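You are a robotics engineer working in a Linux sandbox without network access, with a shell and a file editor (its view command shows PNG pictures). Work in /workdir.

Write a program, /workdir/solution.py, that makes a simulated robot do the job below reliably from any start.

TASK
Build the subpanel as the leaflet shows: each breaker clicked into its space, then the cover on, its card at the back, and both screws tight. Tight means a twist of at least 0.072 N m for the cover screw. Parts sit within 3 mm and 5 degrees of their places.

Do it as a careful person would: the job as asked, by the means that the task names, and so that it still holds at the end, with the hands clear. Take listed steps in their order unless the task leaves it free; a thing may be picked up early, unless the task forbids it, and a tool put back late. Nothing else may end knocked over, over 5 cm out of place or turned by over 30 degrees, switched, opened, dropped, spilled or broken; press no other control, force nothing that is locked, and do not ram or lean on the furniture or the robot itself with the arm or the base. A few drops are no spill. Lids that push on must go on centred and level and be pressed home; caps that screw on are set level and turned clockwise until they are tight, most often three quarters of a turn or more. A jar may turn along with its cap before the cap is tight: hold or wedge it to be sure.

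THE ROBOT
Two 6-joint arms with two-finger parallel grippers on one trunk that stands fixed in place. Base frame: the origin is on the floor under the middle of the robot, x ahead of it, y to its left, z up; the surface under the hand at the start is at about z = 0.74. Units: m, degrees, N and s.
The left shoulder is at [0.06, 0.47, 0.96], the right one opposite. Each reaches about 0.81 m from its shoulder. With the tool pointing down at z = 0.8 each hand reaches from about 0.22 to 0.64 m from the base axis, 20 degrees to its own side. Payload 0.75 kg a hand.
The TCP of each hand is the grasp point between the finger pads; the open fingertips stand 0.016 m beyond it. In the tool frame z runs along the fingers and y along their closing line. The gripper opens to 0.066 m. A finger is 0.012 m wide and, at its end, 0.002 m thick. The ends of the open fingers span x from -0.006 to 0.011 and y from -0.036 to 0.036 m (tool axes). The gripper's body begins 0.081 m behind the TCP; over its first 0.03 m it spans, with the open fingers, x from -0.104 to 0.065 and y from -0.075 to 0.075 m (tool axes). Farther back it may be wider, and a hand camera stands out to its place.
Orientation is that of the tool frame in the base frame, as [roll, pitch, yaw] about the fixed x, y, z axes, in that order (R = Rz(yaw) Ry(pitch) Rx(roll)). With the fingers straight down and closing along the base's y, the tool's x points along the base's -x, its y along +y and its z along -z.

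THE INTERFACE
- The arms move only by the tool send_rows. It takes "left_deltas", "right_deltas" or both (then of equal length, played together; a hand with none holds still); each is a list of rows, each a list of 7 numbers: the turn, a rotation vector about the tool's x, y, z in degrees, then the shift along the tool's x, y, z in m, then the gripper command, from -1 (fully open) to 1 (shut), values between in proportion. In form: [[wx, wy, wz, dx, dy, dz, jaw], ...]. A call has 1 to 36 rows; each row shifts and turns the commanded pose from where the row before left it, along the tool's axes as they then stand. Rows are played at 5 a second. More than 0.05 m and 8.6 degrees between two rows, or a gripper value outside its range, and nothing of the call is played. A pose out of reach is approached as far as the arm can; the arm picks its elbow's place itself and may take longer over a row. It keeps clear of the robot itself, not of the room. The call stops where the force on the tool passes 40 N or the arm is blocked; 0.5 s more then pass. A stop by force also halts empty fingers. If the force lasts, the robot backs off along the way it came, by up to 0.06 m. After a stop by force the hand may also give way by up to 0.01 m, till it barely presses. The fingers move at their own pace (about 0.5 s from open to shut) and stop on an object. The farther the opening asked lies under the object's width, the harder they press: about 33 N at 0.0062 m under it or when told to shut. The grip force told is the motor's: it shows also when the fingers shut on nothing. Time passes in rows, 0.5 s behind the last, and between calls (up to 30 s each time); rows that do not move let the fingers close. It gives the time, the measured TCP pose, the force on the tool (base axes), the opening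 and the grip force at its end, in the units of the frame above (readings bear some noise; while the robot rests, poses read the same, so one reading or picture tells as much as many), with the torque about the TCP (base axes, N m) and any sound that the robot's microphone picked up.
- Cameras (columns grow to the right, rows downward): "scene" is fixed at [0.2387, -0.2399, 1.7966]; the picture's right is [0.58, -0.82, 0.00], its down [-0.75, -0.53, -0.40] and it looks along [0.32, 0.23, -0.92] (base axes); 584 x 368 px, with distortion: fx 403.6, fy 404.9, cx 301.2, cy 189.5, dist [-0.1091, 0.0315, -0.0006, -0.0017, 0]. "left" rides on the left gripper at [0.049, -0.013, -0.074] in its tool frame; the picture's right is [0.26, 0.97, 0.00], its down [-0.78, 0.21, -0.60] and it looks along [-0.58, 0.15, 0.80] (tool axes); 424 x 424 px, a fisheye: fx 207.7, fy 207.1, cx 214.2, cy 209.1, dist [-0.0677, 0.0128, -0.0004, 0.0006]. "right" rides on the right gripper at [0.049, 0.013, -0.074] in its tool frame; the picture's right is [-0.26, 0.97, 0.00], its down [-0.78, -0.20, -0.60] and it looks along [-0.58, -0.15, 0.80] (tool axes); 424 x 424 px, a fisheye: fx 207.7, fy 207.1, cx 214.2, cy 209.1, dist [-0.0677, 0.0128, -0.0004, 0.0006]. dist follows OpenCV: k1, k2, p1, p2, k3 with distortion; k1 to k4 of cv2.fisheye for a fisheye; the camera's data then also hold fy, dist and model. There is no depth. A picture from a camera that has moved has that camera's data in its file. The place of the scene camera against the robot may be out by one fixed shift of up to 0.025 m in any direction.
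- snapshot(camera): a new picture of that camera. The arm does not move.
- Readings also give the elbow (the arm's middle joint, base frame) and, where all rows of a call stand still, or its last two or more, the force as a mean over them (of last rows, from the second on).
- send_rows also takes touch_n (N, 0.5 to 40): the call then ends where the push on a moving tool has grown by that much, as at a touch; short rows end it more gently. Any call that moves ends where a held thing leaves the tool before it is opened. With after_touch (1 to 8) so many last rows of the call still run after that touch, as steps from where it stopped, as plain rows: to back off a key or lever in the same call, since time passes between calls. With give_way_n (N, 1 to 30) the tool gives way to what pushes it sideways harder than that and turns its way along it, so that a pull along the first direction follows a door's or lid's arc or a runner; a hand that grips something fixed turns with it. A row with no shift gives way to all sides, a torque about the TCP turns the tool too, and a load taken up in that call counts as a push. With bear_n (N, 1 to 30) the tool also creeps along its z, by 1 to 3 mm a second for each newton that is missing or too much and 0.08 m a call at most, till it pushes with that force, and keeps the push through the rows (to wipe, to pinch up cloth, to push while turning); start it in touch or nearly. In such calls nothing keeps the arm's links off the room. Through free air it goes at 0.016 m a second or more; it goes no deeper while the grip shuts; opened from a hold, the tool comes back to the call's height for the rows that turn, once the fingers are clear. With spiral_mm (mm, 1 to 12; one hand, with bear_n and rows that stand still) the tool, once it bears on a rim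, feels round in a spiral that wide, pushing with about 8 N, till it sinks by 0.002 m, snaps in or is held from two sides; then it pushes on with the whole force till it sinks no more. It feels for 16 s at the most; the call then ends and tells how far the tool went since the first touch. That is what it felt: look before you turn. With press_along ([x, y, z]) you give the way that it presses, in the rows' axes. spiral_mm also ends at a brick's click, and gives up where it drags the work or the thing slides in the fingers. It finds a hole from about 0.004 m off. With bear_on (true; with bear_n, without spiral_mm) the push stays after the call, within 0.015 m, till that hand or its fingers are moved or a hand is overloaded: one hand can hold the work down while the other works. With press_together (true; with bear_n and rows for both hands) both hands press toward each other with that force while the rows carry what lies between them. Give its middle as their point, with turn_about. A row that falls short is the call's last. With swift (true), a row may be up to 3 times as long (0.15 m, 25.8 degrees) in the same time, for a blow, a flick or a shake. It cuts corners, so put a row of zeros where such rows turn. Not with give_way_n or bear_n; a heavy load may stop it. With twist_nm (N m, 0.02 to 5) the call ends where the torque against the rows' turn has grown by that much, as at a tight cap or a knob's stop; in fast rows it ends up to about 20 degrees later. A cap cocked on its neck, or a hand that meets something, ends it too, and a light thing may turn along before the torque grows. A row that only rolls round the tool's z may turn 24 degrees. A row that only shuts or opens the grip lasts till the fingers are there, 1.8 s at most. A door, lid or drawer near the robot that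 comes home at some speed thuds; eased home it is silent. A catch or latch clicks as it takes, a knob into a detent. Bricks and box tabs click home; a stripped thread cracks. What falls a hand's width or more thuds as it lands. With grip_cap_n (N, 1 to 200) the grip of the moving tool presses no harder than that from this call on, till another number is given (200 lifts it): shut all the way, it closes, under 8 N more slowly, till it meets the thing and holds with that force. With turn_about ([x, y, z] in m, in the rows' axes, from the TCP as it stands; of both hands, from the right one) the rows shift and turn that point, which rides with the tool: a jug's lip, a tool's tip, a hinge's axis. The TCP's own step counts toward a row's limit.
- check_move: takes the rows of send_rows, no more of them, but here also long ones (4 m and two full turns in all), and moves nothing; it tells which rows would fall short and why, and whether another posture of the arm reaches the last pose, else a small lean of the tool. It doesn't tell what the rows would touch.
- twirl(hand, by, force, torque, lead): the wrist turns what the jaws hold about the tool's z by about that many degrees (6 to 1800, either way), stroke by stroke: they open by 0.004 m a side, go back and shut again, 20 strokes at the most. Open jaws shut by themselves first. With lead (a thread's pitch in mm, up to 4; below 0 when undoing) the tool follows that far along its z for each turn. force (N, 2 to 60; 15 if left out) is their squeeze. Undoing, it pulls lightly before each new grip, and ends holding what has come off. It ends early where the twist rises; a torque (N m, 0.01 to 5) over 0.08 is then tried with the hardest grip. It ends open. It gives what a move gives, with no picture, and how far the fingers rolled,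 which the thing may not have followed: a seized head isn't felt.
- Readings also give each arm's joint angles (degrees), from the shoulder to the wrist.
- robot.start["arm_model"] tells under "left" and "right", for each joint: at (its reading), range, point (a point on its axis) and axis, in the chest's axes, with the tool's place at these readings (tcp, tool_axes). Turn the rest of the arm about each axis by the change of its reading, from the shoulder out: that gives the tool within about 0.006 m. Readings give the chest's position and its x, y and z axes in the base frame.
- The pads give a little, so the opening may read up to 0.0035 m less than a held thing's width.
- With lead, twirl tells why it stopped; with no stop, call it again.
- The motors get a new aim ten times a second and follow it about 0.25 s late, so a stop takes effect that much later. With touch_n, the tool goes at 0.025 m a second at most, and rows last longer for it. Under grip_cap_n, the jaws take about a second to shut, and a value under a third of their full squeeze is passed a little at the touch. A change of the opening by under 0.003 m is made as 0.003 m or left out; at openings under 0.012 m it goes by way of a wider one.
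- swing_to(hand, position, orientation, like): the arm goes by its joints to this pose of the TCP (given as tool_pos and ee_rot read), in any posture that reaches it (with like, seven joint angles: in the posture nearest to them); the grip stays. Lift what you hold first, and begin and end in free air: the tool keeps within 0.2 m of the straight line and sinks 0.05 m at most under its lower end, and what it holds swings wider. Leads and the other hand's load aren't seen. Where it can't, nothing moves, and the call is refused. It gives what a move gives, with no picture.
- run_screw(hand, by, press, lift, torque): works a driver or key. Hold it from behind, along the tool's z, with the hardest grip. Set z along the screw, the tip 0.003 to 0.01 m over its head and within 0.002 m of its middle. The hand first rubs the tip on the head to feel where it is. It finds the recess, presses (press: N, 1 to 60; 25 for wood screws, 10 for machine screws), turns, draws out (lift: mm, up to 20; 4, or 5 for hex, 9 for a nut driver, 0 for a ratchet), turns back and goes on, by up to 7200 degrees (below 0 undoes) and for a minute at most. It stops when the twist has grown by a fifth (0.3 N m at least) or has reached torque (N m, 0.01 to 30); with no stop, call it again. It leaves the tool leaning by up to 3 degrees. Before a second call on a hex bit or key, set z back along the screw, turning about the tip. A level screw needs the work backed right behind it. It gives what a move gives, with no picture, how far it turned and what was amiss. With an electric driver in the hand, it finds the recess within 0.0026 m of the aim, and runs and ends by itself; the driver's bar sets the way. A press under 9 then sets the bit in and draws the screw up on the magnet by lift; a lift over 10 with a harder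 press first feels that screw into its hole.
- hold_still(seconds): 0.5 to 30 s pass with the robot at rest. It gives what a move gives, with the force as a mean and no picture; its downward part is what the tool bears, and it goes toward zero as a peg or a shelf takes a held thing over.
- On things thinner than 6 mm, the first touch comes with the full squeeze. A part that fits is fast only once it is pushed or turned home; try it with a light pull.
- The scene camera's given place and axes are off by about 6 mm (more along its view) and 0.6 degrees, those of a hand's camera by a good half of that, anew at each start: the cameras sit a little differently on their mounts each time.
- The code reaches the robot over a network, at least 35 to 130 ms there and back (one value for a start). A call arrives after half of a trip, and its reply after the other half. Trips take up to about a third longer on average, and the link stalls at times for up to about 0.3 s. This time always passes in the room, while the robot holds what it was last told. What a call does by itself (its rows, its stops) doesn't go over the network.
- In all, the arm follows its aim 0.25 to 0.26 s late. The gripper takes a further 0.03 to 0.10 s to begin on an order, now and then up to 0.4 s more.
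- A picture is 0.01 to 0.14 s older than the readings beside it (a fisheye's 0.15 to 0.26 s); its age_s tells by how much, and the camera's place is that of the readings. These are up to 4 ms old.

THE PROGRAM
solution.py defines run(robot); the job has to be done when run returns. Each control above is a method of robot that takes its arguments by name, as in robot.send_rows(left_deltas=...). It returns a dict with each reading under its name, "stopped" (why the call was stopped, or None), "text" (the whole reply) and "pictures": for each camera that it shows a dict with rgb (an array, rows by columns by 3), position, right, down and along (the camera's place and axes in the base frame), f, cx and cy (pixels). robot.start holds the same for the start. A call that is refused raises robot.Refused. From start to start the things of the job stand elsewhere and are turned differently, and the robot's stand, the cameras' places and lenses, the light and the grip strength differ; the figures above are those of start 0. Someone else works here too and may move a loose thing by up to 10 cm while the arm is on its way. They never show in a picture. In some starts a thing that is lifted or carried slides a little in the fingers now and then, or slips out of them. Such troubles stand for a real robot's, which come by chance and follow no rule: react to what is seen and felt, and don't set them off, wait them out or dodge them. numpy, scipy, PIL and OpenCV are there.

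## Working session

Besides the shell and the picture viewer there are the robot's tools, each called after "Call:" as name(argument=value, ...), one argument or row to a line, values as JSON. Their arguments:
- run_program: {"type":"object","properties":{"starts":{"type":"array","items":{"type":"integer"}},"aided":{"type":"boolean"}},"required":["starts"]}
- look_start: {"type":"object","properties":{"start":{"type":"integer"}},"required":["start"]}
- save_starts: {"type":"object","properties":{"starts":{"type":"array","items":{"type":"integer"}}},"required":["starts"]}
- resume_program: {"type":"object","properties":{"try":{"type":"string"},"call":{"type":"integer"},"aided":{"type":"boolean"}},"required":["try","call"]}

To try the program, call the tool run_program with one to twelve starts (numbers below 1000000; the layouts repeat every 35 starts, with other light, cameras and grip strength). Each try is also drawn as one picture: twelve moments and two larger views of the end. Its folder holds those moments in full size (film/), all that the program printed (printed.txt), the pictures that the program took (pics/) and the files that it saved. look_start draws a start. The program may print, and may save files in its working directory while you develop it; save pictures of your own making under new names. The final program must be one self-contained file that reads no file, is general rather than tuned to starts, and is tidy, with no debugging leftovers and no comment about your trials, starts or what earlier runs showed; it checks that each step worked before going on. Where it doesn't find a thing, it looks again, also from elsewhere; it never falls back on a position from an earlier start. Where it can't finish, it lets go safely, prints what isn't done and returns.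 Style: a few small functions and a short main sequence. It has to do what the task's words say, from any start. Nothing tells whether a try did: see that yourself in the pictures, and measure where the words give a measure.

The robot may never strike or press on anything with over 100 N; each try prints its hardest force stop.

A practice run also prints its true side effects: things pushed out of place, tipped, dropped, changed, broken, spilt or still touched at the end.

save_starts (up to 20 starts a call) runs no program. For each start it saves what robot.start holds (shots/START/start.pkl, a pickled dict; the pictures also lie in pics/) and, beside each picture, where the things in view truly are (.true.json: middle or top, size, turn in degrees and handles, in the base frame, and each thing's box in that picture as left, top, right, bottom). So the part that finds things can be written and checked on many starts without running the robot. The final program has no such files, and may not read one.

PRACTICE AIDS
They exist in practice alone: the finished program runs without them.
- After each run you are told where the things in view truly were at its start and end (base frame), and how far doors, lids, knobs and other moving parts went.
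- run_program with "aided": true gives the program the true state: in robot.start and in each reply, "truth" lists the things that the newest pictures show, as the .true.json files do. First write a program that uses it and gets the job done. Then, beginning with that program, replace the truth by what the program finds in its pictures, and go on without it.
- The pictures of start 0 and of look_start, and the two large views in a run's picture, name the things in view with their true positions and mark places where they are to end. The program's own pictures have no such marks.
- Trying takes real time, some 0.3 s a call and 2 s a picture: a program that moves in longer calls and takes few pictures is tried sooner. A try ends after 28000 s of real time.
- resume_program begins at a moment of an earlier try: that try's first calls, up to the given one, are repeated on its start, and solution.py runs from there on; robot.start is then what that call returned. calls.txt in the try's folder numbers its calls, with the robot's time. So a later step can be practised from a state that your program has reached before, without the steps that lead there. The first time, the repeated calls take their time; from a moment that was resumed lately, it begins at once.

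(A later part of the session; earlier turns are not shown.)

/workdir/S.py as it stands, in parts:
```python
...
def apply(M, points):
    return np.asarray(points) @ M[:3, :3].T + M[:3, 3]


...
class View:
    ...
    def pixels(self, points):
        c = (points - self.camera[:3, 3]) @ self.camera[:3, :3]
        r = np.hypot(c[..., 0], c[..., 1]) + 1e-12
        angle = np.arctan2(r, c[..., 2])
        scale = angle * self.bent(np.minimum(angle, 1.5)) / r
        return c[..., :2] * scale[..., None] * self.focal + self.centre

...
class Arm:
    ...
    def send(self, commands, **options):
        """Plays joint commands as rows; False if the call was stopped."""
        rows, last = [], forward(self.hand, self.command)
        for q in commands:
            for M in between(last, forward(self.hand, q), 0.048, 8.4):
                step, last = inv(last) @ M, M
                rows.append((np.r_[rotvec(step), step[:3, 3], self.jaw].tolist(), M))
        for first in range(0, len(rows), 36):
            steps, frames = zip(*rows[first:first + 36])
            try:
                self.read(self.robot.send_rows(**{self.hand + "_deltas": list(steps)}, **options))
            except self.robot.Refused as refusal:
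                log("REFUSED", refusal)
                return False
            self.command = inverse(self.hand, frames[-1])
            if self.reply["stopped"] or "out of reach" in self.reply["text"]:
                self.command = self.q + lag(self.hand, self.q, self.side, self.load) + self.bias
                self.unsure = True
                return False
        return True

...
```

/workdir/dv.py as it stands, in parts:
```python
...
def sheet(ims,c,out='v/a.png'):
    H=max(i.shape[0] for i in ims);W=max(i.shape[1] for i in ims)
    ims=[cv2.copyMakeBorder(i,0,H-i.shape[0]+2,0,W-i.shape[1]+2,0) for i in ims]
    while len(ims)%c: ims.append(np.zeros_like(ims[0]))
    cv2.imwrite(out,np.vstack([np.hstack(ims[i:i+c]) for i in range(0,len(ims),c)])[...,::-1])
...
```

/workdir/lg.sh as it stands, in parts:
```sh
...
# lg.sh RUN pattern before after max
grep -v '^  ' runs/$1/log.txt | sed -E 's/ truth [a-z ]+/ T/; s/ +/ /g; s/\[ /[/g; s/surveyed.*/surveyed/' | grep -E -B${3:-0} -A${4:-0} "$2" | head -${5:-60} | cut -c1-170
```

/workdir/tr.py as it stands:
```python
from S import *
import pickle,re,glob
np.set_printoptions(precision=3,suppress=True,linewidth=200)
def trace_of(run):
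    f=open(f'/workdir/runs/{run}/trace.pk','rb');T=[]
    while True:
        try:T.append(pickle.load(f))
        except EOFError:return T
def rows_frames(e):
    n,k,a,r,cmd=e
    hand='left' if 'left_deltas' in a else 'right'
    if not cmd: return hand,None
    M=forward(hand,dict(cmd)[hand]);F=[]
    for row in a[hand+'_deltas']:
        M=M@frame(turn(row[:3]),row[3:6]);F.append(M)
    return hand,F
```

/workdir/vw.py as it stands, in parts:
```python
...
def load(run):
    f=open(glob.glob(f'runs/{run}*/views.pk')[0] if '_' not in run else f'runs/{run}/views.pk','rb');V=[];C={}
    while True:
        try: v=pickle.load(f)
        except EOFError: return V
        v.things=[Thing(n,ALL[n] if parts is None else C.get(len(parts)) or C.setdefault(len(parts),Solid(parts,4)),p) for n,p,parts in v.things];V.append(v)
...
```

```bash
cd /workdir; for s in 49 54 55 100 79 80 85 87 88 91 99 38; do echo "== $s"; grep -E "TRIAL|REAL|SETBACK|CHECKP|!!|run down|blocked|shoved" runs/051_start$s/log.txt | sed -E 's/ [0-9]+s\]/]/; s/v[0-9]+ truth.*//; s/send_rows //' | cut -c1-110 | tr '\n' '|' ; echo; done
```

```text
== 49
[200] shoved cover [-0.0869  0.0233] [-2.3008  1.7927 -4.2595 -0.0951  0.7094  0.6289] [ 8.   -3.09  0.28]|[420] SETBACK the screw is not where it was|[525] CHECKPOINT pushed|[619] REAL False [(2, 825)]|[651] REAL True [(1, 822)]|[693] run down screw 898.155  |[693] CHECKPOINT in-1|[712] SETBACK the screw is not in the fingers|[890] REAL False [(2, 825)]|[934] REAL False [(1, 825)]|[961] REAL True [(2, 824)]|[1006] run down screw 898.4904  |[1006] CHECKPOINT in1|[1077]    !! stopped in row 16 (right hand): the torque grew by the amount asked; the commanded pose is now th|[1089]    !! stopped in row 5 (right hand): the torque grew by the amount asked; the commanded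 pose is now the|[1094] run down screw 2149.6147  |[1140]    !! stopped in row 34 (right hand): the torque grew by the amount asked; the commanded pose is now th|
== 54
[312] CHECKPOINT pushed|[385] TRIAL -1 0 False calls 46 z -5.6 true [(15, 825)] 0.0077|[425] TRIAL -1 1 True calls 38 z -5.4 true [(36, 828)] 0.0024|[428] SETBACK the screw is not in the fingers|[557]    !!  right hand out of reach, approached as far as the arm can: row 30 (row 30: joint 6 at its end (1 |[557] SETBACK the right arm was stopped on its way|[705] TRIAL -1 0 True calls 24 z -7.8 true [(3, 818)] 0.0079|[792] REAL False [(2, 825)]|[836] REAL True [(15, 827)]|[888] run down screw 0  |[888] SETBACK the screw is not in its hole|[1007]    !! stopped in row 36 (right hand): the force on the tool passed its limit at 48 N (the readings are |[1007] SETBACK the right arm was stopped on its way|
== 55
[211] shoved cover [-0.0869  0.0233] [-5.5706  2.5508 -9.7434  0.7903  1.3839 -0.2924] [ 6.98 -2.65 -2.63]|[443] CHECKPOINT pushed|[461] SETBACK the screw is not in the fingers|[637] REAL True [(3, 820)]|[680] run down screw 898.4928  |[680] CHECKPOINT in-1|[809] REAL False [(6, 825)]|[861] REAL False [(6, 825)]|[885] REAL True [(7, 825)]|[931] run down screw 898.1461  |[931] CHECKPOINT in1|[993]    !! stopped in row 25 (right hand): the torque grew by the amount asked; the commanded pose is now the|[1007]    !! stopped in row 10 (right hand): the held thing left the tool; the commanded pose is now the measu|[1012] run down screw 2271.7227  |[1075]    !! stopped in row 28 (right hand): the torque grew by the amount asked; the commanded pose is now th|[1086]    !! stopped in row 14 (right hand): the held thing left the tool; the commanded pose is now the measu|[1091] run down screw 2323.8369  |[1091] CHECKPOINT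 down|
== 100
[261] shoved cover [-0.0869  0.0233] [-3.3082  1.5258 -1.8064  0.2513  0.8062  0.4567] [ 7.5  -1.75  2.58]|[498] CHECKPOINT pushed|[560] REAL True [(12, 822)]|[577]    !! stopped in row 1 (right hand): the force on the tool passed its limit at 42 N (the readings are fr|[622] run down screw 897.6632  |[622] CHECKPOINT in-1|[706] REAL True [(2, 820)]|[750] run down screw 897.9374  |[750] CHECKPOINT in1|[803]    !! stopped in row 34 (right hand): the torque grew by the amount asked; the commanded pose is now the|[817]    !! stopped in row 34 (right hand): the torque grew by the amount asked; the commanded pose is now the|[823] run down screw 2532.343  |[876]    !! stopped in row 32 (right hand): the held thing left the tool; the commanded pose is now the measur|[889]    !! stopped in row 20 (right hand): the torque grew by the amount asked; the commanded pose is now the|[895] run down screw 2108.6499  |[895] CHECKPOINT down|[1010] SETBACK the screwdriver's point is not seen|[1092] CHECKPOINT down|
== 79
[106] SETBACK the red is not where it was|[297] shoved cover [-0.0779  0.045 ] [-4.3961 -2.3343 -1.5859  0.0385  1.269  -0.1009] [ 8.57 -2.06  2.04]|[537] CHECKPOINT pushed|[618] REAL True [(1, 822)]|[663] run down screw 898.7657  |[663] CHECKPOINT in-1|[745] REAL True [(2, 820)]|[792] run down screw 898.0813  |[792] CHECKPOINT in1|[807]    !! stopped in row 14 (right hand): the held thing left the tool; the commanded pose is now the measur|[845]    !! stopped in row 3 (right hand): the force on the tool passed its limit at 40 N (the readings are fr|[879]    !! stopped in row 4 (right hand): the torque grew by the amount asked; the commanded pose is now the |[884] run down screw 2130.4098  |[921]    !! stopped in row 24 (right hand): the held thing left the tool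; the commanded pose is now the measur|[947]    !! stopped in row 28 (right hand): the torque grew by the amount asked; the commanded pose is now the|[953] run down screw 2119.8862  |[953] CHECKPOINT down|
== 80
[104] SETBACK the red is not where it was|[422] CHECKPOINT pushed|[467] REAL True [(4, 821)]|[514] run down screw 897.1765  |[514] CHECKPOINT in-1|[596] REAL True [(9, 821), (0, 812)]|[640] run down screw 897.9288  |[640] CHECKPOINT in1|[697]    !! stopped in row 27 (right hand): the held thing left the tool; the commanded pose is now the measur|[709]    !! stopped in row 33 (right hand): the held thing left the tool; the commanded pose is now the measur|[715] run down screw 2483.0981  |[764]    !! stopped in row 36 (right hand): the held thing left the tool; the commanded pose is now the measur|[790]    !! stopped in row 19 (right hand): the held thing left the tool; the commanded pose is now the measur|[795] run down screw 2749.9504  |[795] CHECKPOINT down|
== 85
[206] shoved cover [-0.0869  0.0233] [ -3.9287   4.5181 -11.1832   1.0685   1.4863   0.1094] [ 8.15 -3.7  -1.2|[311] shoved cover [-0.0869  0.0233] [ -3.3117   1.3977 -10.5813   0.2489   1.266    0.5042] [ 6.44 -5.21 -2.8|[416] shoved cover [-0.0869  0.0233] [ -5.3359   2.9286 -10.6581   0.7719   1.5213   0.535 ] [ 5.94 -5.42 -2.5|[535] shoved cover [-0.0869  0.0233] [ -7.4548   4.133  -11.1022   1.0478   1.5006   0.0598] [ 6.73 -3.1  -2.8|[634] SETBACK the cover cannot be taken|[862] CHECKPOINT pushed|[912] REAL True [(5, 821)]|[955] run down screw 898.5639  |[955] CHECKPOINT in-1|[1039] REAL True [(4, 821), (0, 812)]|[1088] run down screw 898.9119  |[1088] CHECKPOINT in1|
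== 87
[143] blocked [-5.5297  0.8893 -9.1446  0.4681  1.4496 -0.6669] [ 0.97  4.39 30.16]|[144] SETBACK something is in the left hand's way|[327] shoved cover [-0.0869  0.0233] [-3.0304  2.682  -1.2766  0.0495  0.2772 -0.0488] [ 8.5  -3.16  2.42]|[471] SETBACK the cover cannot be taken|[694] CHECKPOINT pushed|[776] REAL False [(6, 827)]|[799] REAL True [(7, 820)]|[838] run down screw 899.1892  |[838] CHECKPOINT in-1|[919] REAL True [(6, 819)]|[962] run down screw 898.0808  |[962] CHECKPOINT in1|[1044] run down screw 1997.3062  |[1097]    !! stopped in row 4 (right hand): the held thing left the tool; the commanded pose is now the measur|[1128]    !! stopped in row 14 (right hand): the torque grew by the amount asked; the commanded pose is now th|[1134] run down screw 2133.3377  |[1134] CHECKPOINT down|
== 88
[279] CHECKPOINT pushed|[326] TRIAL -1 0 True calls 22 z -8.4 true [(2, 815)] 0.0077|[390] REAL True [(1, 820)]|[438] run down screw 897.7843  |[438] CHECKPOINT in-1|[515] REAL True [(1, 821), (0, 812)]|[556] run down screw 897.9249  |[556] CHECKPOINT in1|[611]    !! stopped in row 26 (right hand): the held thing left the tool; the commanded pose is now the measur|[632]    !! stopped in row 15 (right hand): the held thing left the tool; the commanded pose is now the measur|[637] run down screw 2328.519  |[691]    !! stopped in row 14 (right hand): the torque grew by the amount asked; the commanded pose is now the|[702]    !! stopped in row 2 (right hand): the held thing left the tool; the commanded pose is now the measure|[723]    !! stopped in row 8 (right hand): the torque grew by the amount asked; the commanded pose is now the |[728] run down screw 2161.5132  |[728] CHECKPOINT down|
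== 91
[192] shoved cover [-0.0869  0.0233] [-3.5048  0.437  -1.1993 -0.0264  0.6843 -0.1823] [ 6.7  -2.5   1.75]|[337] SETBACK the cover is not in the fingers|[560] CHECKPOINT pushed|[603] REAL True [(0, 820)]|[648] run down screw 898.4862  |[648] CHECKPOINT in-1|[735] REAL True [(2, 820)]|[791] run down screw 898.5804  |[791] CHECKPOINT in1|[849]    !! stopped in row 16 (right hand): the torque grew by the amount asked; the commanded pose is now the|[862]    !! stopped in row 16 (right hand): the torque grew by the amount asked; the commanded pose is now the|[867] run down screw 2236.7929  |[910]    !! stopped in row 3 (right hand): the force on the tool passed its limit at 40 N (the readings are fr|[949]    !! stopped in row 19 (right hand): the held thing left the tool; the commanded pose is now the measur|[963]    !! stopped in row 6 (right hand): the held thing left the tool; the commanded pose is now the measure|[968] run down screw 2494.1723  |[968] CHECKPOINT down|
== 99
[216] SETBACK the cover is not where it was|[458] CHECKPOINT pushed|[504] REAL True [(2, 820)]|[520]    !! stopped in row 32 (right hand): the held thing left the tool; the commanded pose is now the measur|[557] run down screw 861.891  |[557] CHECKPOINT in-1|[633] REAL True [(3, 820)]|[675] run down screw 898.1276  |[675] CHECKPOINT in1|[714]    !! stopped in row 14 (right hand): the held thing left the tool; the commanded pose is now the measur|[759]    !! stopped in row 31 (right hand): the held thing left the tool; the commanded pose is now the measur|[766] run down screw 2659.9257  |[834]    !! stopped in row 16 (right hand): the torque grew by the amount asked; the commanded pose is now the|[848]    !! stopped in row 27 (right hand): the held thing left the tool; the commanded pose is now the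 measur|[853] run down screw 2340.5317  |[853] CHECKPOINT down|[969] SETBACK the screwdriver's point is not seen|[1051] CHECKPOINT down|
== 38
[246] shoved cover [-0.0869  0.0233] [ -3.0023   6.4177 -10.7119   0.7217   1.2987   0.6457] [ 7.88 -4.5  -1.9|[353] shoved cover [-0.0869  0.0233] [ -3.3839   5.2142 -10.024    0.5373   1.2405   0.7423] [ 7.55 -4.43 -2.0|[459] shoved cover [-0.0869  0.0233] [ -6.0636   3.2325 -10.6198   0.1629   1.1218   0.7408] [ 6.07 -3.68 -2.8|[565] shoved cover [-0.0869  0.0233] [-5.0471  5.6157 -9.8641  0.1946  1.2194  1.0924] [ 6.67 -4.23 -3.12]|[673] shoved cover [-0.0869  0.0233] [ -3.971    6.1276 -10.1418   0.2099   1.0125   0.717 ] [ 6.73 -4.23 -3. |[772] SETBACK the cover cannot be taken|[876] shoved cover [-0.0869  0.0233] [ -3.7023   4.082  -10.3866   0.4244   1.1584   0.7072] [ 7.73 -4.3  -2.4|[981] shoved cover [-0.0869  0.0233] [ -5.1456   1.7431 -10.6758   0.276    0.9757   0.5957] [ 6.88 -4.41 -3.8|[1086] shoved cover [-0.0869  0.0233] [ -3.4611   1.4718 -10.0581   0.2781   0.5245   0.8499] [ 7.28 -4.16 -3.|
```

```bash
cd /workdir; for s in 100 99 79 80 88 91; do echo "== $s"; sed -n '/CHECKPOINT down/,$p' runs/051_start$s/log.txt | grep -vE "confirm|side driver|surveyed|inspect" | sed -E 's/ [0-9]+s\]/]/; s/v[0-9]+ truth.*//; s/send_rows //; s/ +/ /g' | cut -c1-230 | head -24; done
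```

```text
== 100
[895] CHECKPOINT down
[904] taken driver 0.0325 [-1.4 -0.6 -1.3 0.2 -0.1 0.2]
[925] circle [ 5.6216 -2.6473 10.5477 9.1861] [-6.1706 2.9452 10.5216 5.5464 -2.0194 -9.9214 -2.3316 1.4298] length 170.10414867313978 17.26530419987296 [ 0.004 -0.0869 -0.1729] 0.0312
[942] circle [ 5.4664 -3.1654 -20.8992 2.3225] [ -5.8278 5.7775 -7.2927 -7.5732 5.5681 20.6765 7.5525 -18.8809] length 170.10414867313978 1.7369459887882666 [ 0.0023 -0.1661 -0.1107] 0.0319
[959] circle [ 8.5534 9.8646 5.4373 -10.2257] [ 1.6048 16.1396 16.9341 -17.8512 -18.655 -0.6133 0.1162 2.3249] length 170.10414867313978 -20.971816494626413 [ 0.0061 -0.0873 -0.1735] 0.0318
[976] circle [ 6.5572 2.8563 0.7993 -12.4704] [ 9.825 -0.4934 -1.6728 -0.5209 0.6945 -7.6915 -8.8467 8.7057] length 170.10414867313978 -24.203127192029054 [ 0.0063 -0.0907 -0.1761] 0.0316
[993] circle [ 6.524 6.453 -9.7386 3.3748] [-23.3787 4.7712 0.9047 0.2282 4.0128 22.3431 18.4612 -27.3424] length 170.10414867313978 2.304995501077145 [ 0.0027 -0.1587 -0.1034] 0.0316
[1010] circle [18.4554 16.992 -2.1603 -3.2236] [-0.1779 -1.555 -0.0472 -0.0478 -1.5473 0.2772 1.7725 1.3255] length 170.10414867313978 -6.208764572490409 [ 0.0051 -0.0867 -0.1745] 0.0316
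[1010] SETBACK the screwdriver's point is not seen
[1013] laid [ 0.5541 0.6544 0.0332 0.1893 0.0564 -0.3847] [-3.26 2.81 4.27]
[1092] CHECKPOINT down
[1100] taken driver 0.0316 [ 1. 0.1 0.3 -0.1 0.2 -0.1]
[1102] held driver 0.5021 [ 1. 0.6 -1.2 -0.2 -3.7 -1.2] 
[1113] taken driver 0.0324 [-0.1 -1.2 0.5 -0. -0.1 -0.2]
[1134] circle [-1.2063 1.0307 -4.7653 -6.3262] [ 2.0553 -0.8729 -3.3008 -0.1865 2.2437 1.418 -0.9982 -0.3586] length 170.10414867313978 -11.529035745855353 [ 0.0062 -0.089 -0.1721] 0.031
[1151] Traceback (most recent call last):
 File "/workdir/dev.py", line 62, in run
 try: f(begin(robot))
 ~^^^^^^^^^^^^^^
 File "solution.py", line 39, in run
 print('done',persist(shop,screw_cover))
 ~~~~~~~^^^^^^^^^^^^^^^^^^
 File "/workdir/S.py", line 1607, in persist
 step(shop, *arguments)
== 99
[853] CHECKPOINT down
[863] taken driver 0.0327 [-0.4 -1. -0.8 0.1 0.2 0.4]
[884] circle [-1.3937 -0.8647 9.6678 15.2633] [-1.726 8.9651 6.7279 -1.877 0.3857 -3.1492 -5.3876 -3.9389] length 170.10414867313978 27.62837257049679 [ 0.0042 -0.0762 -0.1434] 0.0318
[901] circle [10.834 7.7468 -3.4985 12.1331] [-18.38 -3.3599 11.0493 12.3677 -2.0642 -5.0888 9.3949 -3.919 ] length 170.10414867313978 9.550721319108044 [ 0.0998 -0.1013 -0.1224] 0.0315
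[918] circle [-1.7498 2.9486 -4.7249 15.3918] [ 2.907 -1.8807 -0.4923 -2.0906 -3.4518 -0.3118 1.0371 4.2831] length 170.10414867313978 29.695702312946935 [ 0.0057 -0.0706 -0.1338] 0.0315
[935] circle [-3.1874 1.3354 5.994 15.9805] [-1.4672 7.1413 5.2289 1.108 2.9984 -4.8575 -6.76 -3.3918] length 170.10414867313978 28.83218424799758 [-0.0002 -0.0771 -0.1391] 0.0315
[952] circle [ 9.7013 5.848 -3.7828 11.24 ] [-19.074 -4.5525 11.3276 12.1542 -3.7139 -4.3722 11.4603 -3.2295] length 170.10414867313978 9.111932691999867 [ 0.0981 -0.0995 -0.1195] 0.0315
[969] circle [-0.2879 -1.2183 -5.4474 12.3828] [ 2.719 -0.5602 -2.2046 -0.4523 1.1907 -0.0665 -1.7052 1.079 ] length 170.10414867313978 22.563405202990644 [ 0.0009 -0.0778 -0.1411] 0.0315
[969] SETBACK the screwdriver's point is not seen
[972] laid [ 1.0617 0.0264 0.7227 0.0222 0.1054 -0.0237] [-3.83 2.69 4.15]
[1051] CHECKPOINT down
[1062] taken driver 0.0318 [-0. -1.3 -0.3 -0.3 -0.3 0.3]
[1064] held driver 0.5151 [-0.1 -1.2 -0.2 -2. -1.3 0.1] 
[1075] taken driver 0.0324 [-0. 0. 1.8 0.1 0.1 -0. ]
[1096] circle [ 3.0693 -3.3827 -2.206 -0.1337] [ 0.0847 -0.3045 0.2097 0.0411 -0.4746 -0.336 0.1803 0.5995] length 170.10414867313978 -0.21587547860883116 [ 0.0004 -0.0798 -0.1402] 0.0312
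[1103] aimed [-0.4 -0.3 0. 0.1 0.1 0.2] 11.4 0.06
[1110] set [11.4 5. 1.4 0.4 -1.1 -1.1 -1.1 -1.1] [0.3 0.9] [-0.09 -0.67 4.91]
[1114] turn 25:0.04/0.0 49:0.24/0.2 53:0.28/-0.1 unwound 51 0.01 0.0312 [-2.68 -4.25 1.75] [ 0.2 -0.1]
[1133] circle [ 5.4086 -7.4386 0.7068 4.8696] [-1.2383 6.7041 0.1238 -0.113 6.435 1.2383 -5.3204 -7.8295] length 169.88827319453094 8.479432137129193 [ 0.0032 -0.0773 -0.1357] 0.0312
[1150] circle [ 3.8754 -2.6271 -0.1631 1.3003] [ 0.294 0.2851 0.4292 -0.3321 -0.4755 -0.3914 -0.2476 0.4384] length 169.88827319453094 0.8116627234085683 [ 0.0839 -0.083 -0.093 ] 0.0312
[1151] Traceback (most recent call last):
 File "/workdir/dev.py", line 62, in run
 try: f(begin(robot))
 ~^^^^^^^^^^^^^^
== 79
[953] CHECKPOINT down
[962] taken driver 0.0322 [-1.5 -1.1 -1.4 0. 0.3 0.6]
[983] circle [ 4.6545 -0.0521 -0.4623 -0.9534] [ 0.4473 -0.0592 -0.3671 -0.1645 0.1446 0.0844 -0.2248 0.1393] length 170.10414867313978 -1.8579503237097823 [ 0.0029 -0.0911 -0.1805] 0.0311
[996] aimed [ 0.2 -0.6 0. 0. 0.1 0.1] 7.5 -0.27
[1001] set [ 7.5 2.1 -0.2 -0.3 -0.3 -0.3] [ 0.7 -0.3] [ 1.58 3.27 12.13]
[1005] turn 24:0.06/-0.1 48:0.25/-0.1 52:0.27/-0.1 unwound 50 -0.06 0.0311 [ 1.27 3.36 15.15] [ 0.4 -0.2]
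[1024] circle [ 3.9658 0.1126 -0.6554 0.0282] [-0.1852 -0.2507 -0.2148 0.1188 0.0829 0.2814 0.3172 -0.1494] length 168.24619834943002 0.09920523708086906 [ 0.0026 -0.0866 -0.1788] 0.0311
[1032] aimed [-0.5 -0.1 0. 0.1 -0.1 -0. ] 9.0 0.09
[1040] set [9. 7.5 5.7 3.7 1.8 0.9 0.6 0.4 0.4] [0.6 0.6] [ 0.78 -0.48 9.11]
[1048] turn 25:0.01/-0.1 49:0.02/-0.1 74:0.02/-1.0 99:0.16/-1.1 103:0.21/-1.2 107:0.25/-1.2 111:0.26/-1.2 unwound 108 -0.02 0.0311 [0.56 1.9 8.61] [ 0.2 -0.3]
[1052] laid [-0.3137 -0.8941 1.758 0.2593 0.0214 0.2468] [-3.94 4.19 5.02]
== 80
[795] CHECKPOINT down
[808] taken driver 0.0325 [-0.4 -0.3 -0.5 0.1 0.7 0.3]
[829] circle [ 4.1129 -5.319 1.9892 -0.9123] [-0.3379 0.1912 0.2754 0.289 0.2033 -0.2267 -0.1407 -0.2536] length 170.10414867313978 -1.342685535820414 [ 0.0499 -0.1382 -0.1287] 0.0315
[835] aimed [-0.5 -0.4 0. 0. 0. 0. ] 11.6 0.23
[841] set [11.6 6.4 2.6 1.5 1.2 0.6 0.6] [-0.1 1.2] [-2.44 -2.49 6.62]
[849] turn 25:0.04/-0.9 50:0.13/-0.6 54:0.13/-0.6 59:0.21/-0.5 63:0.21/-0.4 68:0.24/-0.4 72:0.24/-0.8 unwound 70 -0.02 0.0315 [ 2.11 2.18 10.84] [0.4 0.3]
[868] circle [ 3.8815 -4.692 1.5307 0.3618] [-0.0711 0.0643 0.0787 0.0731 0.0588 -0.0808 -0.0665 -0.0566] length 168.76146313731937 -0.21920107858526078 [ 0.0561 -0.1332 -0.1216] 0.0315
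[875] aimed [-0.1 0.3 0. -0. -0. -0.3] 10.3 0.11
[883] set [10.3 8. 7.4 4.1 1.4 0.6 0.1 0.1 -0.2] [-0.1 1.3] [-0.23 -0.37 3.66]
[890] turn 24:0.15/0.1 29:0.21/0.1 33:0.23/0.0 37:0.19/0.1 41:0.27/-0.0 45:0.27/-0.0 unwound 43 -0.04 0.0315 [-2.81 -1.82 6.93] [-0.3 -0.3]
[895] laid [ 0.7848 -0.2387 1.0489 0.1047 0.0102 0.2995] [-4.39 2.64 4.03]
== 88
[728] CHECKPOINT down
[738] taken driver 0.0328 [0.3 0.6 0. 0. 0.3 0.6]
[759] circle [ 3.7689 11.1777 -1.438 0.2222] [-0.1409 0.1506 0.1155 -0.0013 0.0337 0.0264 -0.0083 -0.1758] length 170.10414867313978 0.4468715293536679 [ 0.0013 -0.0892 -0.1638] 0.0317
[772] aimed [-1.2 0.7 0. -0. 0. -0.2] 12.8 -0.0
[783] aimed [ 1.5 0.2 0. 0. 0. -0. ] 9.1 0.14
[790] aimed [-0.2 0.2 0. -0.1 -0.1 0.4] 10.0 -0.08
[795] set [10. 3.3 1.8 1.8 1.8 1.8] [-0.7 -0.7] [-1.04 -1.46 9.33]
[802] turn 25:0.00/-0.1 50:0.01/-0.5 75:0.02/-0.3 100:0.02/-0.8 125:0.00/-0.7 150:0.07/-0.6 175:0.03/-1.2 unwound 175 0.03 0.0315 [-1.85 0.2 2.55] [-1.5 2. ]
[808] aimed [-0.3 -0.5 0. -0. -0. 0.4] 1.2 0.04
[812] set [ 1.2 -0.3 -0.3 -0.3 -0.3] [-0.6 -1.3] [ 0.63 0.16 10.87]
[819] turn 25:0.00/-0.3 50:-0.01/-0.7 75:-0.01/-0.9 100:0.04/-0.7 125:0.01/-0.6 150:0.03/-2.2 175:0.08/-3.5 unwound 175 0.08 0.0317 [-1.01 0.56 4.22] [-0.4 0.6]
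[829] aimed [-0.2 -0.2 0. -0. 0. -0. ] 3.5 0.1
[833] set [ 3.5 -1.1 -1. -1.1 -1.1] [-0.1 3.2] [-3.23 -6.2 5.25]
[842] turn 25:0.09/-3.6 29:0.08/-3.6 34:0.02/-4.0 60:0.01/-4.5 85:0.00/-4.6 110:0.02/-4.6 134:0.03/-4.8 159:-0.01/-4.7 184:0.04/-4.9 unwound 184 0.04 0.0313 [3.67 3.15 8.63] [2.8 0.6]
[851] aimed [ 0.4 -0.1 0. 0.1 -0. -0.1] 5.2 0.0
[856] set [ 5.2 0.7 -4.5 -5. -5. -5. ] [-0.9 -3.4] [-2.01 -2.05 6.32]
[863] turn 25:-0.01/-5.3 51:-0.02/-5.4 76:0.04/-5.4 101:0.06/-5.5 126:0.04/-5.1 151:0.01/-5.3 176:0.01/-5.3 unwound 176 0.01 0.0313 [-0.12 -0.93 5.05] [1.2 0.3]
[870] aimed [ 0.5 0.1 0. 0.1 0.1 -0.1] 5.0 0.1
[875] set [ 5. -0.3 -5.2 -5.4 -5.3 -5.3] [ 3.1 -0.3] [-2.11 -3.27 6.24]
[882] turn 25:0.06/-6.0 50:0.00/-5.9 75:-0.00/-5.7 100:0.06/-5.3 125:0.06/-5.5 151:0.06/-5.4 176:0.05/-5.3 unwound 176 0.05 0.0313 [1.1 1.42 7.13] [3.4 1.8]
[895] aimed [ 1.3 1.5 0. 0.1 0. -0.3] 8.8 0.02
[899] aimed [-0.2 -0.4 0. 0.1 0. 0.2] 4.3 -0.05
[905] set [ 4.3 0.3 -2.2 -5.5 -5.5 -5.5 -5.5] [-2.7 -1.3] [-2.72 -4.67 4.17]
[912] turn 25:0.02/-5.9 50:0.06/-6.1 75:0.07/-5.8 100:0.08/-6.2 125:0.03/-5.9 150:0.05/-5.7 174:0.04/-5.8 unwound 174 0.04 0.0313 [-0.67 -1.66 4.71] [3. 1.3]
== 91
[968] CHECKPOINT down
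[979] taken driver 0.0317 [-0.9 -1. 1.1 -0.3 0.3 0.1]
[1000] circle [ 8.281 -2.8306 -0.5284 -1.6779] [ 0.2987 0.0129 -0.3915 -0.3461 0.0567 0.4399 0.0362 -0.1067] length 170.10414867313978 -3.4180839595927277 [ 0.0023 -0.0855 -0.1757] 0.0312
[1013] aimed [-0.3 0.1 0. -0. -0.1 0. ] 8.7 -0.01
[1017] set [8.7 2.9 2.9 2.9 2.9] [-0.5 1.8] [-0.29 -1.13 7.3 ]
[1026] turn 25:-0.00/-0.2 50:0.02/-1.7 75:0.02/-2.9 100:0.14/-2.6 104:0.20/-2.7 109:0.17/-2.6 113:0.28/-2.9 117:0.27/-3.0 unwound 114 -0.0 0.0312 [-0.36 -5.14 6.33] [ 2.1 -1.6]
[1045] circle [10.3467 -2.8864 -0.763 -0.1887] [ 0.1846 0.073 -0.0168 -0.2781 -0.1887 0.1105 0.0208 0.0946] length 166.686064713547 -0.28874310021418104 [ 0.005 -0.0871 -0.1746] 0.0312
[1051] aimed [ 0.2 0.5 0. -0.1 -0.1 -0.3] 11.0 -0.21
[1058] set [11. 8.2 5.4 2.5 0.9 -0. -0. -0. ] [-0.1 0.1] [-1.14 -0.61 6.6 ]
[1064] turn 24:0.14/-0.2 29:0.14/-0.1 34:0.17/-0.1 39:0.23/-0.1 42:0.29/0.1 unwound 40 -0.03 0.0312 [-2.04 -0.12 4.34] [-0. -0.3]
[1069] laid [ 0.6935 -1.0105 -0.8038 0.0328 -0.2397 0.3444] [-4.76 3.16 3.59]
```

```bash
cd /workdir; sed -n '/^\[912/,$p' runs/051_start88/log.txt | grep -vE "confirm|side driver|surveyed|inspect" | sed -E 's/ [0-9]+s\]/]/; s/v[0-9]+ truth.*//; s/send_rows //; s/ +/ /g' | cut -c1-230 | head -24; cat > t_x.py <<'E'
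from vw import *
ims=[]
for run,ks in (('051_start99',(0,1,4,5)),('051_start100',(0,1,4,5))):
    V=[v for v in load(run) if 'side' in v.tag]
    for k in ks:
        v=V[k];d=v.things[0];u=np.round(v.pixels(apply(d.pose,POINT))).astype(int);H=80
        rgb=np.pad(v.rgb,((H,H),(H,H),(0,0)));im=cv2.resize(rgb[u[1]:u[1]+2*H,u[0]:u[0]+2*H],None,fx=2,fy=2)
        cv2.circle(im,(2*H,2*H),3,(0,255,0),1);ims.append(im)
sheet(ims,4)
E
rm -f v/a.png; OMP_NUM_THREADS=1 python3 t_x.py
```

```text
[912] turn 25:0.02/-5.9 50:0.06/-6.1 75:0.07/-5.8 100:0.08/-6.2 125:0.03/-5.9 150:0.05/-5.7 174:0.04/-5.8 unwound 174 0.04 0.0313 [-0.67 -1.66 4.71] [3. 1.3]
[931] circle [-14.1327 6.4182 -1.449 -1.3241] [ 0.459 0.02 -0.0121 0.0997 0.1307 -0.5465 -0.5776 0.4268] length 170.55102020249348 -2.4210915127016492 [ 0.0016 -0.0879 -0.1641] 0.0313
[954] circle [-0.2709 4.6131 -0.0332 -1.0223] [-0.0161 0.3397 0.2278 -0.2317 -0.1208 0.0225 -0.0908 -0.1305] length 169.15573340656204 -0.9832058916346388 [ 0.0541 -0.1109 -0.1341] 0.0313
[965] aimed [-0.1 0.3 0. 0. -0. 0. ] 10.2 -0.01
[972] set [10.2 7.1 4.2 2. 0.6 0.6 0.6 0.6] [-0.8 -0.5] [-1.16 -1.76 9.56]
[979] turn 25:0.13/-1.1 30:0.18/-1.1 34:0.18/-1.3 39:0.18/-1.3 43:0.27/-1.3 48:0.26/-1.3 unwound 46 -0.03 0.0313 [-1.32 -0.21 11.34] [-0.2 0.3]
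[998] circle [-0.0806 3.8588 -1.6824 0.6423] [ 0.1367 -0.0935 -0.3083 -0.1664 0.049 0.3373 0.1226 -0.0773] length 168.1725275149274 1.296736939640133 [ 0.0046 -0.091 -0.1626] 0.0313
[1006] aimed [-0.5 -0.2 0. 0.1 0.1 0.2] 7.8 -0.09
[1011] set [7.8 2.7 0.3 0.2 0.3 0.3] [-1. -1.4] [-3.09 -4.84 3.53]
[1014] turn 24:0.28/-1.2 28:0.25/-1.3 unwound 26 -0.05 0.0313 [-4.06 -5.31 4.92] [-0.1 0. ]
[1019] laid [ 0.6724 -2.2576 0.2936 0.178 -0.3681 0.271 ] [-3.87 5.47 8.06]
```

View /workdir/v/a.png

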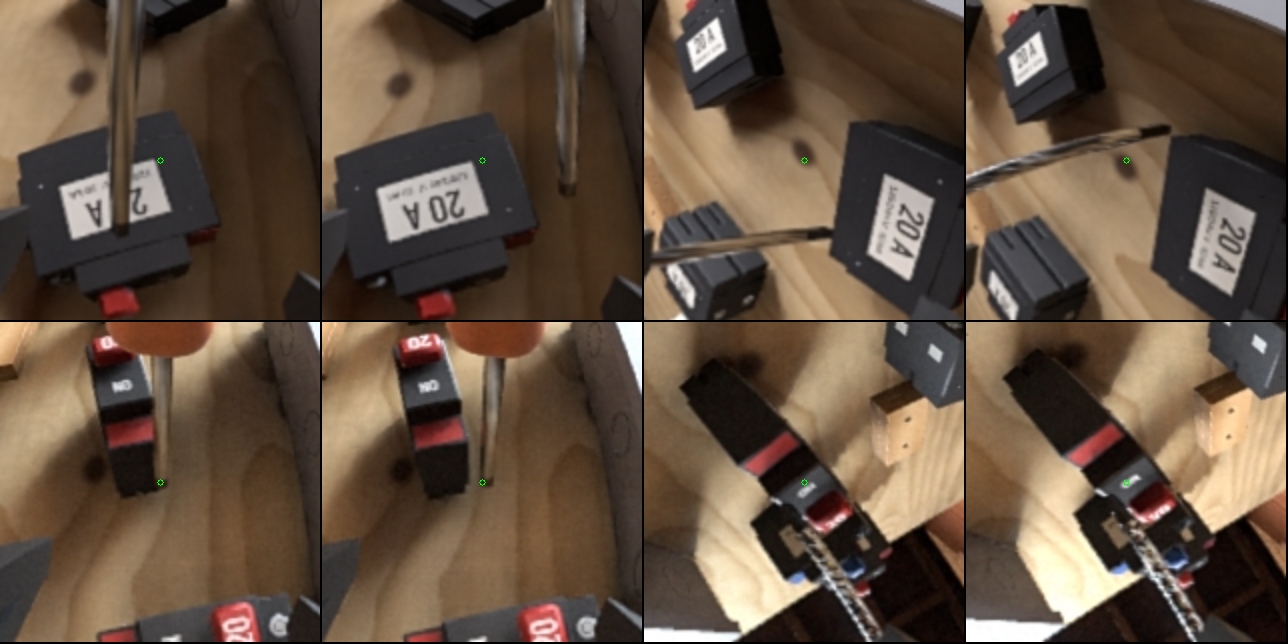

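```bash
cd /workdir; cat > t_x.py <<'E'
from tr import *
import sys
for run,a,b in (('051_start79',836,848),('051_start91',901,912),('051_start100',566,579)):
    print(run)
    for e in trace_of(run):
        if a<=e[0]<=b and e[1]!='snapshot':
            r=e[3];h,F=rows_frames(e) if e[1]=='send_rows' else ('right',None)
            print(e[0],e[1],len(F or []),'cmd',F and (F[-1][:3,3]*1000).round(1),'at',np.array(r['right_tool_pos'])*1000,r['right_contact_force'],r['right_width'],(r['stopped'] or '')[25:60])
E
OMP_NUM_THREADS=1 python3 t_x.py;  grep -E "twirl" runs/051_start79/log.txt runs/051_start91/log.txt -h | cut -c1-150
```

```text
051_start79
836 send_rows 2 cmd [329.6 -49.2 865.1] at [323.9 -52.2 832.8] [0.3, -0.4, -1.6] 0.014 
837 send_rows 4 cmd [330.1 -48.5 869.9] at [323.8 -52.2 833.2] [1.5, 1.8, -2.4] 0.014 
838 send_rows 4 cmd [331.1 -46.9 880.9] at [324.8 -50.1 843.4] [0.9, 2.1, -1.9] 0.014 
839 send_rows 36 cmd [331.1 -46.9 880.9] at [326.  -48.  846.9] [4.1, 5.5, -1.5] 0.014 
840 send_rows 8 cmd [331.1 -46.9 880.9] at [325.6 -47.5 847.7] [1.4, 2.5, -2.3] 0.014 
842 send_rows 3 cmd [332.6 -52.9 880.6] at [326.8 -52.6 847.7] [2.3, 4.3, -2.5] 0.014 
843 send_rows 3 cmd [329.9 -47.7 880.8] at [326.2 -48.8 847.9] [2.6, 6.0, -1.1] 0.014 
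844 send_rows 3 cmd [328.2 -50.4 880.6] at [324.6 -51.  848. ] [1.8, 1.5, -2.7] 0.014 
845 send_rows 4 cmd [323.7 -57.5 838.8] at [321.8 -54.6 832.8] [0.1, 2.7, 3.5] 0.0136 and): the force on the tool passed 
846 send_rows 3 cmd [329.9 -54.3 843.1] at [325.  -51.4 835.5] [-2.4, -4.9, -1.1] 0.014 
847 send_rows 3 cmd [329.1 -55.5 843.1] at [325.6 -51.5 837.3] [-4.0, -5.0, -0.5] 0.014 
848 send_rows 3 cmd [323.1 -58.3 838.6] at [324.2 -53.3 836.5] [-0.7, -0.1, 0.0] 0.014 
051_start91
901 send_rows 2 cmd [ 345.4 -292.7  844.1] at [ 340.  -296.3  833.5] [3.0, 0.6, -1.6] 0.0139 
902 send_rows 4 cmd [ 346.7 -292.   848.5] at [ 340.8 -294.8  836.1] [0.9, 1.0, -2.9] 0.0139 
903 send_rows 4 cmd [ 349.  -290.6  857.1] at [ 344.7 -293.1  845.4] [3.4, 2.2, -2.1] 0.0139 
904 send_rows 36 cmd [ 349.  -290.6  857.1] at [ 344.7 -293.3  846.7] [2.4, 1.1, -1.3] 0.0139 
905 send_rows 8 cmd [ 349.  -290.6  857.1] at [ 344.9 -293.2  847. ] [1.3, 1.5, -1.3] 0.0139 
907 send_rows 3 cmd [ 347.2 -293.6  850.4] at [ 344.  -294.1  841.4] [5.2, 3.3, -1.5] 0.0139 
908 send_rows 3 cmd [ 344.5 -295.4  852.9] at [ 341.9 -296.4  842. ] [2.0, 2.1, -3.5] 0.0139 
909 send_rows 3 cmd [ 346.7 -291.5  856.3] at [ 344.  -294.2  845.6] [3.5, 2.2, -2.2] 0.0139 
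910 send_rows 4 cmd [ 337.3 -297.   826. ] at [ 339.8 -296.4  832.6] [0.9, 0.2, 3.4] 0.0139 and): the force on the tool passed 
911 send_rows 3 cmd [ 343.6 -294.8  837.8] at [ 342.5 -296.9  838.6] [2.0, 1.5, -4.1] 0.0139 
912 send_rows 3 cmd [ 337.6 -295.   824.5] at [ 341.3 -296.   836.8] [0.7, 0.2, 1.6] 0.0139 
051_start100
566 send_rows 36 cmd [ 336.4 -307.1  893.7] at [ 334.5 -309.8  883.3] [5.8, 2.6, -2.1] 0.0127 
567 send_rows 16 cmd [ 335.7 -295.1  863.4] at [ 334.5 -297.2  862.7] [-1.4, -1.1, 2.1] 0.0127 
569 send_rows 5 cmd [ 335.1 -293.1  846.6] at [ 335.8 -295.   846.7] [1.6, 0.6, 2.3] 0.0127 
571 send_rows 3 cmd [ 338.1 -291.4  846.6] at [ 338.3 -293.2  846.4] [0.4, 0.2, 2.7] 0.0127 
572 send_rows 4 cmd [ 335.3 -293.2  837.3] at [ 336.6 -293.6  840.8] [0.0, -0.4, 10.9] 0.0127 
573 send_rows 3 cmd [ 337.1 -295.7  837.8] at [ 336.7 -293.7  840.7] [-3.3, -0.6, 9.6] 0.0126 
574 send_rows 3 cmd [ 336.6 -296.8  835.3] at [ 336.8 -293.8  840.6] [-4.6, 0.5, 15.0] 0.0124 
575 send_rows 3 cmd [ 336.2 -297.7  832.9] at [ 337.  -294.   840.5] [-5.1, 0.9, 19.7] 0.0124 
576 send_rows 3 cmd [ 335.6 -298.7  830.5] at [ 337.1 -294.   840.5] [-8.1, -0.1, 22.8] 0.0124 
577 send_rows 2 cmd [ 335.6 -298.7  830.5] at [ 339.  -295.5  841.2] [0.0, 0.7, 5.3] 0.0 and): the force on the tool passed 
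578 send_rows 2 cmd [ 339.6 -295.3  841.5] at [ 339.1 -295.3  841.3] [0.8, 1.4, 0.3] 0.0139 
579 send_rows 4 cmd [ 344.1 -292.6  857.3] at [ 341.2 -294.2  849.2] [1.1, 0.7, -3.4] 0.0139 
[634 1319s] twirl [-0.6 -0.5 -0.3] 0.008 299 [-2.  -2.6 -0.4] 0.05 
[645 1349s] twirl [-0.3  0.7 -0.2] 0.0073 300 [-2.1 -1.7  0.1] 0.0 
[657 1377s] twirl [-0.5 -0.   0.5] 0.0073 300 [-0.9 -2.   0.6] -0.0 
[763 1616s] twirl [-0.4 -0.  -0.4] 0.0077 299 [ 0.9 -0.2 -1.1] 0.04 
[772 1641s] twirl [ 0.3  0.2 -0.4] 0.0077 299 [ 0.8  0.2 -0.9] 0.04 
[786 1674s] twirl [-0.3 -0.3  0.9] 0.0073 299 [-0.4 -0.8  0.5] 0.01 
[807 1708s] twirl [1.  0.8 1.4] 0.0 112 [0.3 0.7 4.1] -0.04 : the held thing left the tool
[820 1732s] twirl [ 1.1 -1.7 -2.6] 0.0077 300 [ 0.3 -1.4 -2.8] 0.05 
[835 1764s] twirl [-0.   0.1 -2. ] 0.008 299 [ 0.1 -0.4 -2.3] 0.04 
[850 1796s] twirl [ 0.4 -0.4  1.5] 0.0073 300 [0.7 0.  0.4] 0.0 
[864 1826s] twirl [ 0.5 -0.1  1.2] 0.0073 299 [ 0.7 -1.2 -0.2] -0.0 
[879 1852s] twirl [-0.6  0.  -0.6] 0.0073 21 [-0.8 -0.3 -0.8] -0.1  the torque grew by the amount
[901 1889s] twirl [-0.2 -0.3 -0.4] 0.008 299 [-0.4  0.1 -1.4] 0.08 
[912 1918s] twirl [-0.6 -0.4  1. ] 0.0073 299 [-0.3 -0.1  0.3] -0.02 
[921 1941s] twirl [-0.2 -0.2  1.7] 0.0 197 [0.2 0.2 4.1] -0.01 : the held thing left the tool
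[932 1970s] twirl [ 0.2 -0.2 -1.6] 0.0077 300 [ 0.2 -1.6 -1.8] 0.03 
[947 2002s] twirl [-0.1  0.4 -1.7] 0.0077 225 [ 1.3 -0.8 -1.7] -0.07 : the torque grew by the amoun
[618 1257s] twirl [ 0.1 -0.4  1.5] 0.0075 300 [-0.3  0.4  0.8] 0.01 
[631 1291s] twirl [-0.4  0.5  0.6] 0.0077 300 [-0.3  0.6 -0.1] -0.04 
[642 1321s] twirl [-0.2  0.1  0.6] 0.0075 299 [-0.2  0.2 -0. ] -0.01 
[752 1570s] twirl [1.2 2.2 1.9] 0.0035 None [2.5 2.5 3.9] 0.05 
[762 1589s] twirl [-0.5 -0.6 -0.7] 0.0079 300 [-0.4 -0.4 -1.8] 0.01 
[775 1617s] twirl [ 0.3 -0.6 -0.6] 0.0079 299 [-2.5 -0.5 -1. ] -0.04 
[785 1643s] twirl [-0.3  0.7  0.5] 0.0079 300 [-0.4  0.6 -0.3] 0.01 
[804 1678s] twirl [0.2 0.3 0.3] 0.0079 300 [-1.2  0.3  0.1] 0.01 
[817 1707s] twirl [ 0.2  0.3 -0.3] 0.0077 299 [-1.2  0.2  0.3] 0.02 
[826 1731s] twirl [0.1 0.4 0.2] 0.0075 300 [-0.3  0.4 -0.7] 0.04 
[837 1758s] twirl [-0.2  0.2 -0.4] 0.0075 300 [-0.8  0.8 -1. ] 0.02 
[849 1784s] twirl [-0.3  0.1 -1.4] 0.0075 124 [-0.3  0.7 -1.4] 0.02 : the torque grew by the amoun
[862 1808s] twirl [ 0.5  0.3 -1. ] 0.0 114 [ 2.  -6.6 -1. ] 0.04 : the torque grew by the amoun
[884 1842s] twirl [-0.7 -0.9 -3. ] 0.0079 300 [-2.  -1.6 -3. ] 0.0 
[900 1878s] twirl [-2.3 -0.3 -2.1] 0.0079 300 [-3.5 -3.  -1.8] 0.01 
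[915 1912s] twirl [0.2 0.5 0.1] 0.0075 299 [ 0.2 -0.1 -0.6] 0.05 
[927 1940s] twirl [ 0.3  0.2 -0.3] 0.0075 299 [ 0.3  0.2 -0.9] 0.02 
[938 1971s] twirl [ 0.5 -0.  -0.4] 0.0073 300 [-0.2  0.4 -1. ] 0.14 
[949 1997s] twirl [0.5 0.6 0.4] 0.0 151 [-1.9 -1.2 -1.2] -0.0 : the held thing left the tool
[963 2018s] twirl [ 0.7 -1.  -0. ] 0.0 46 [ 4.  -3.9 -0.9] 0.05  the held thing left the tool;
```

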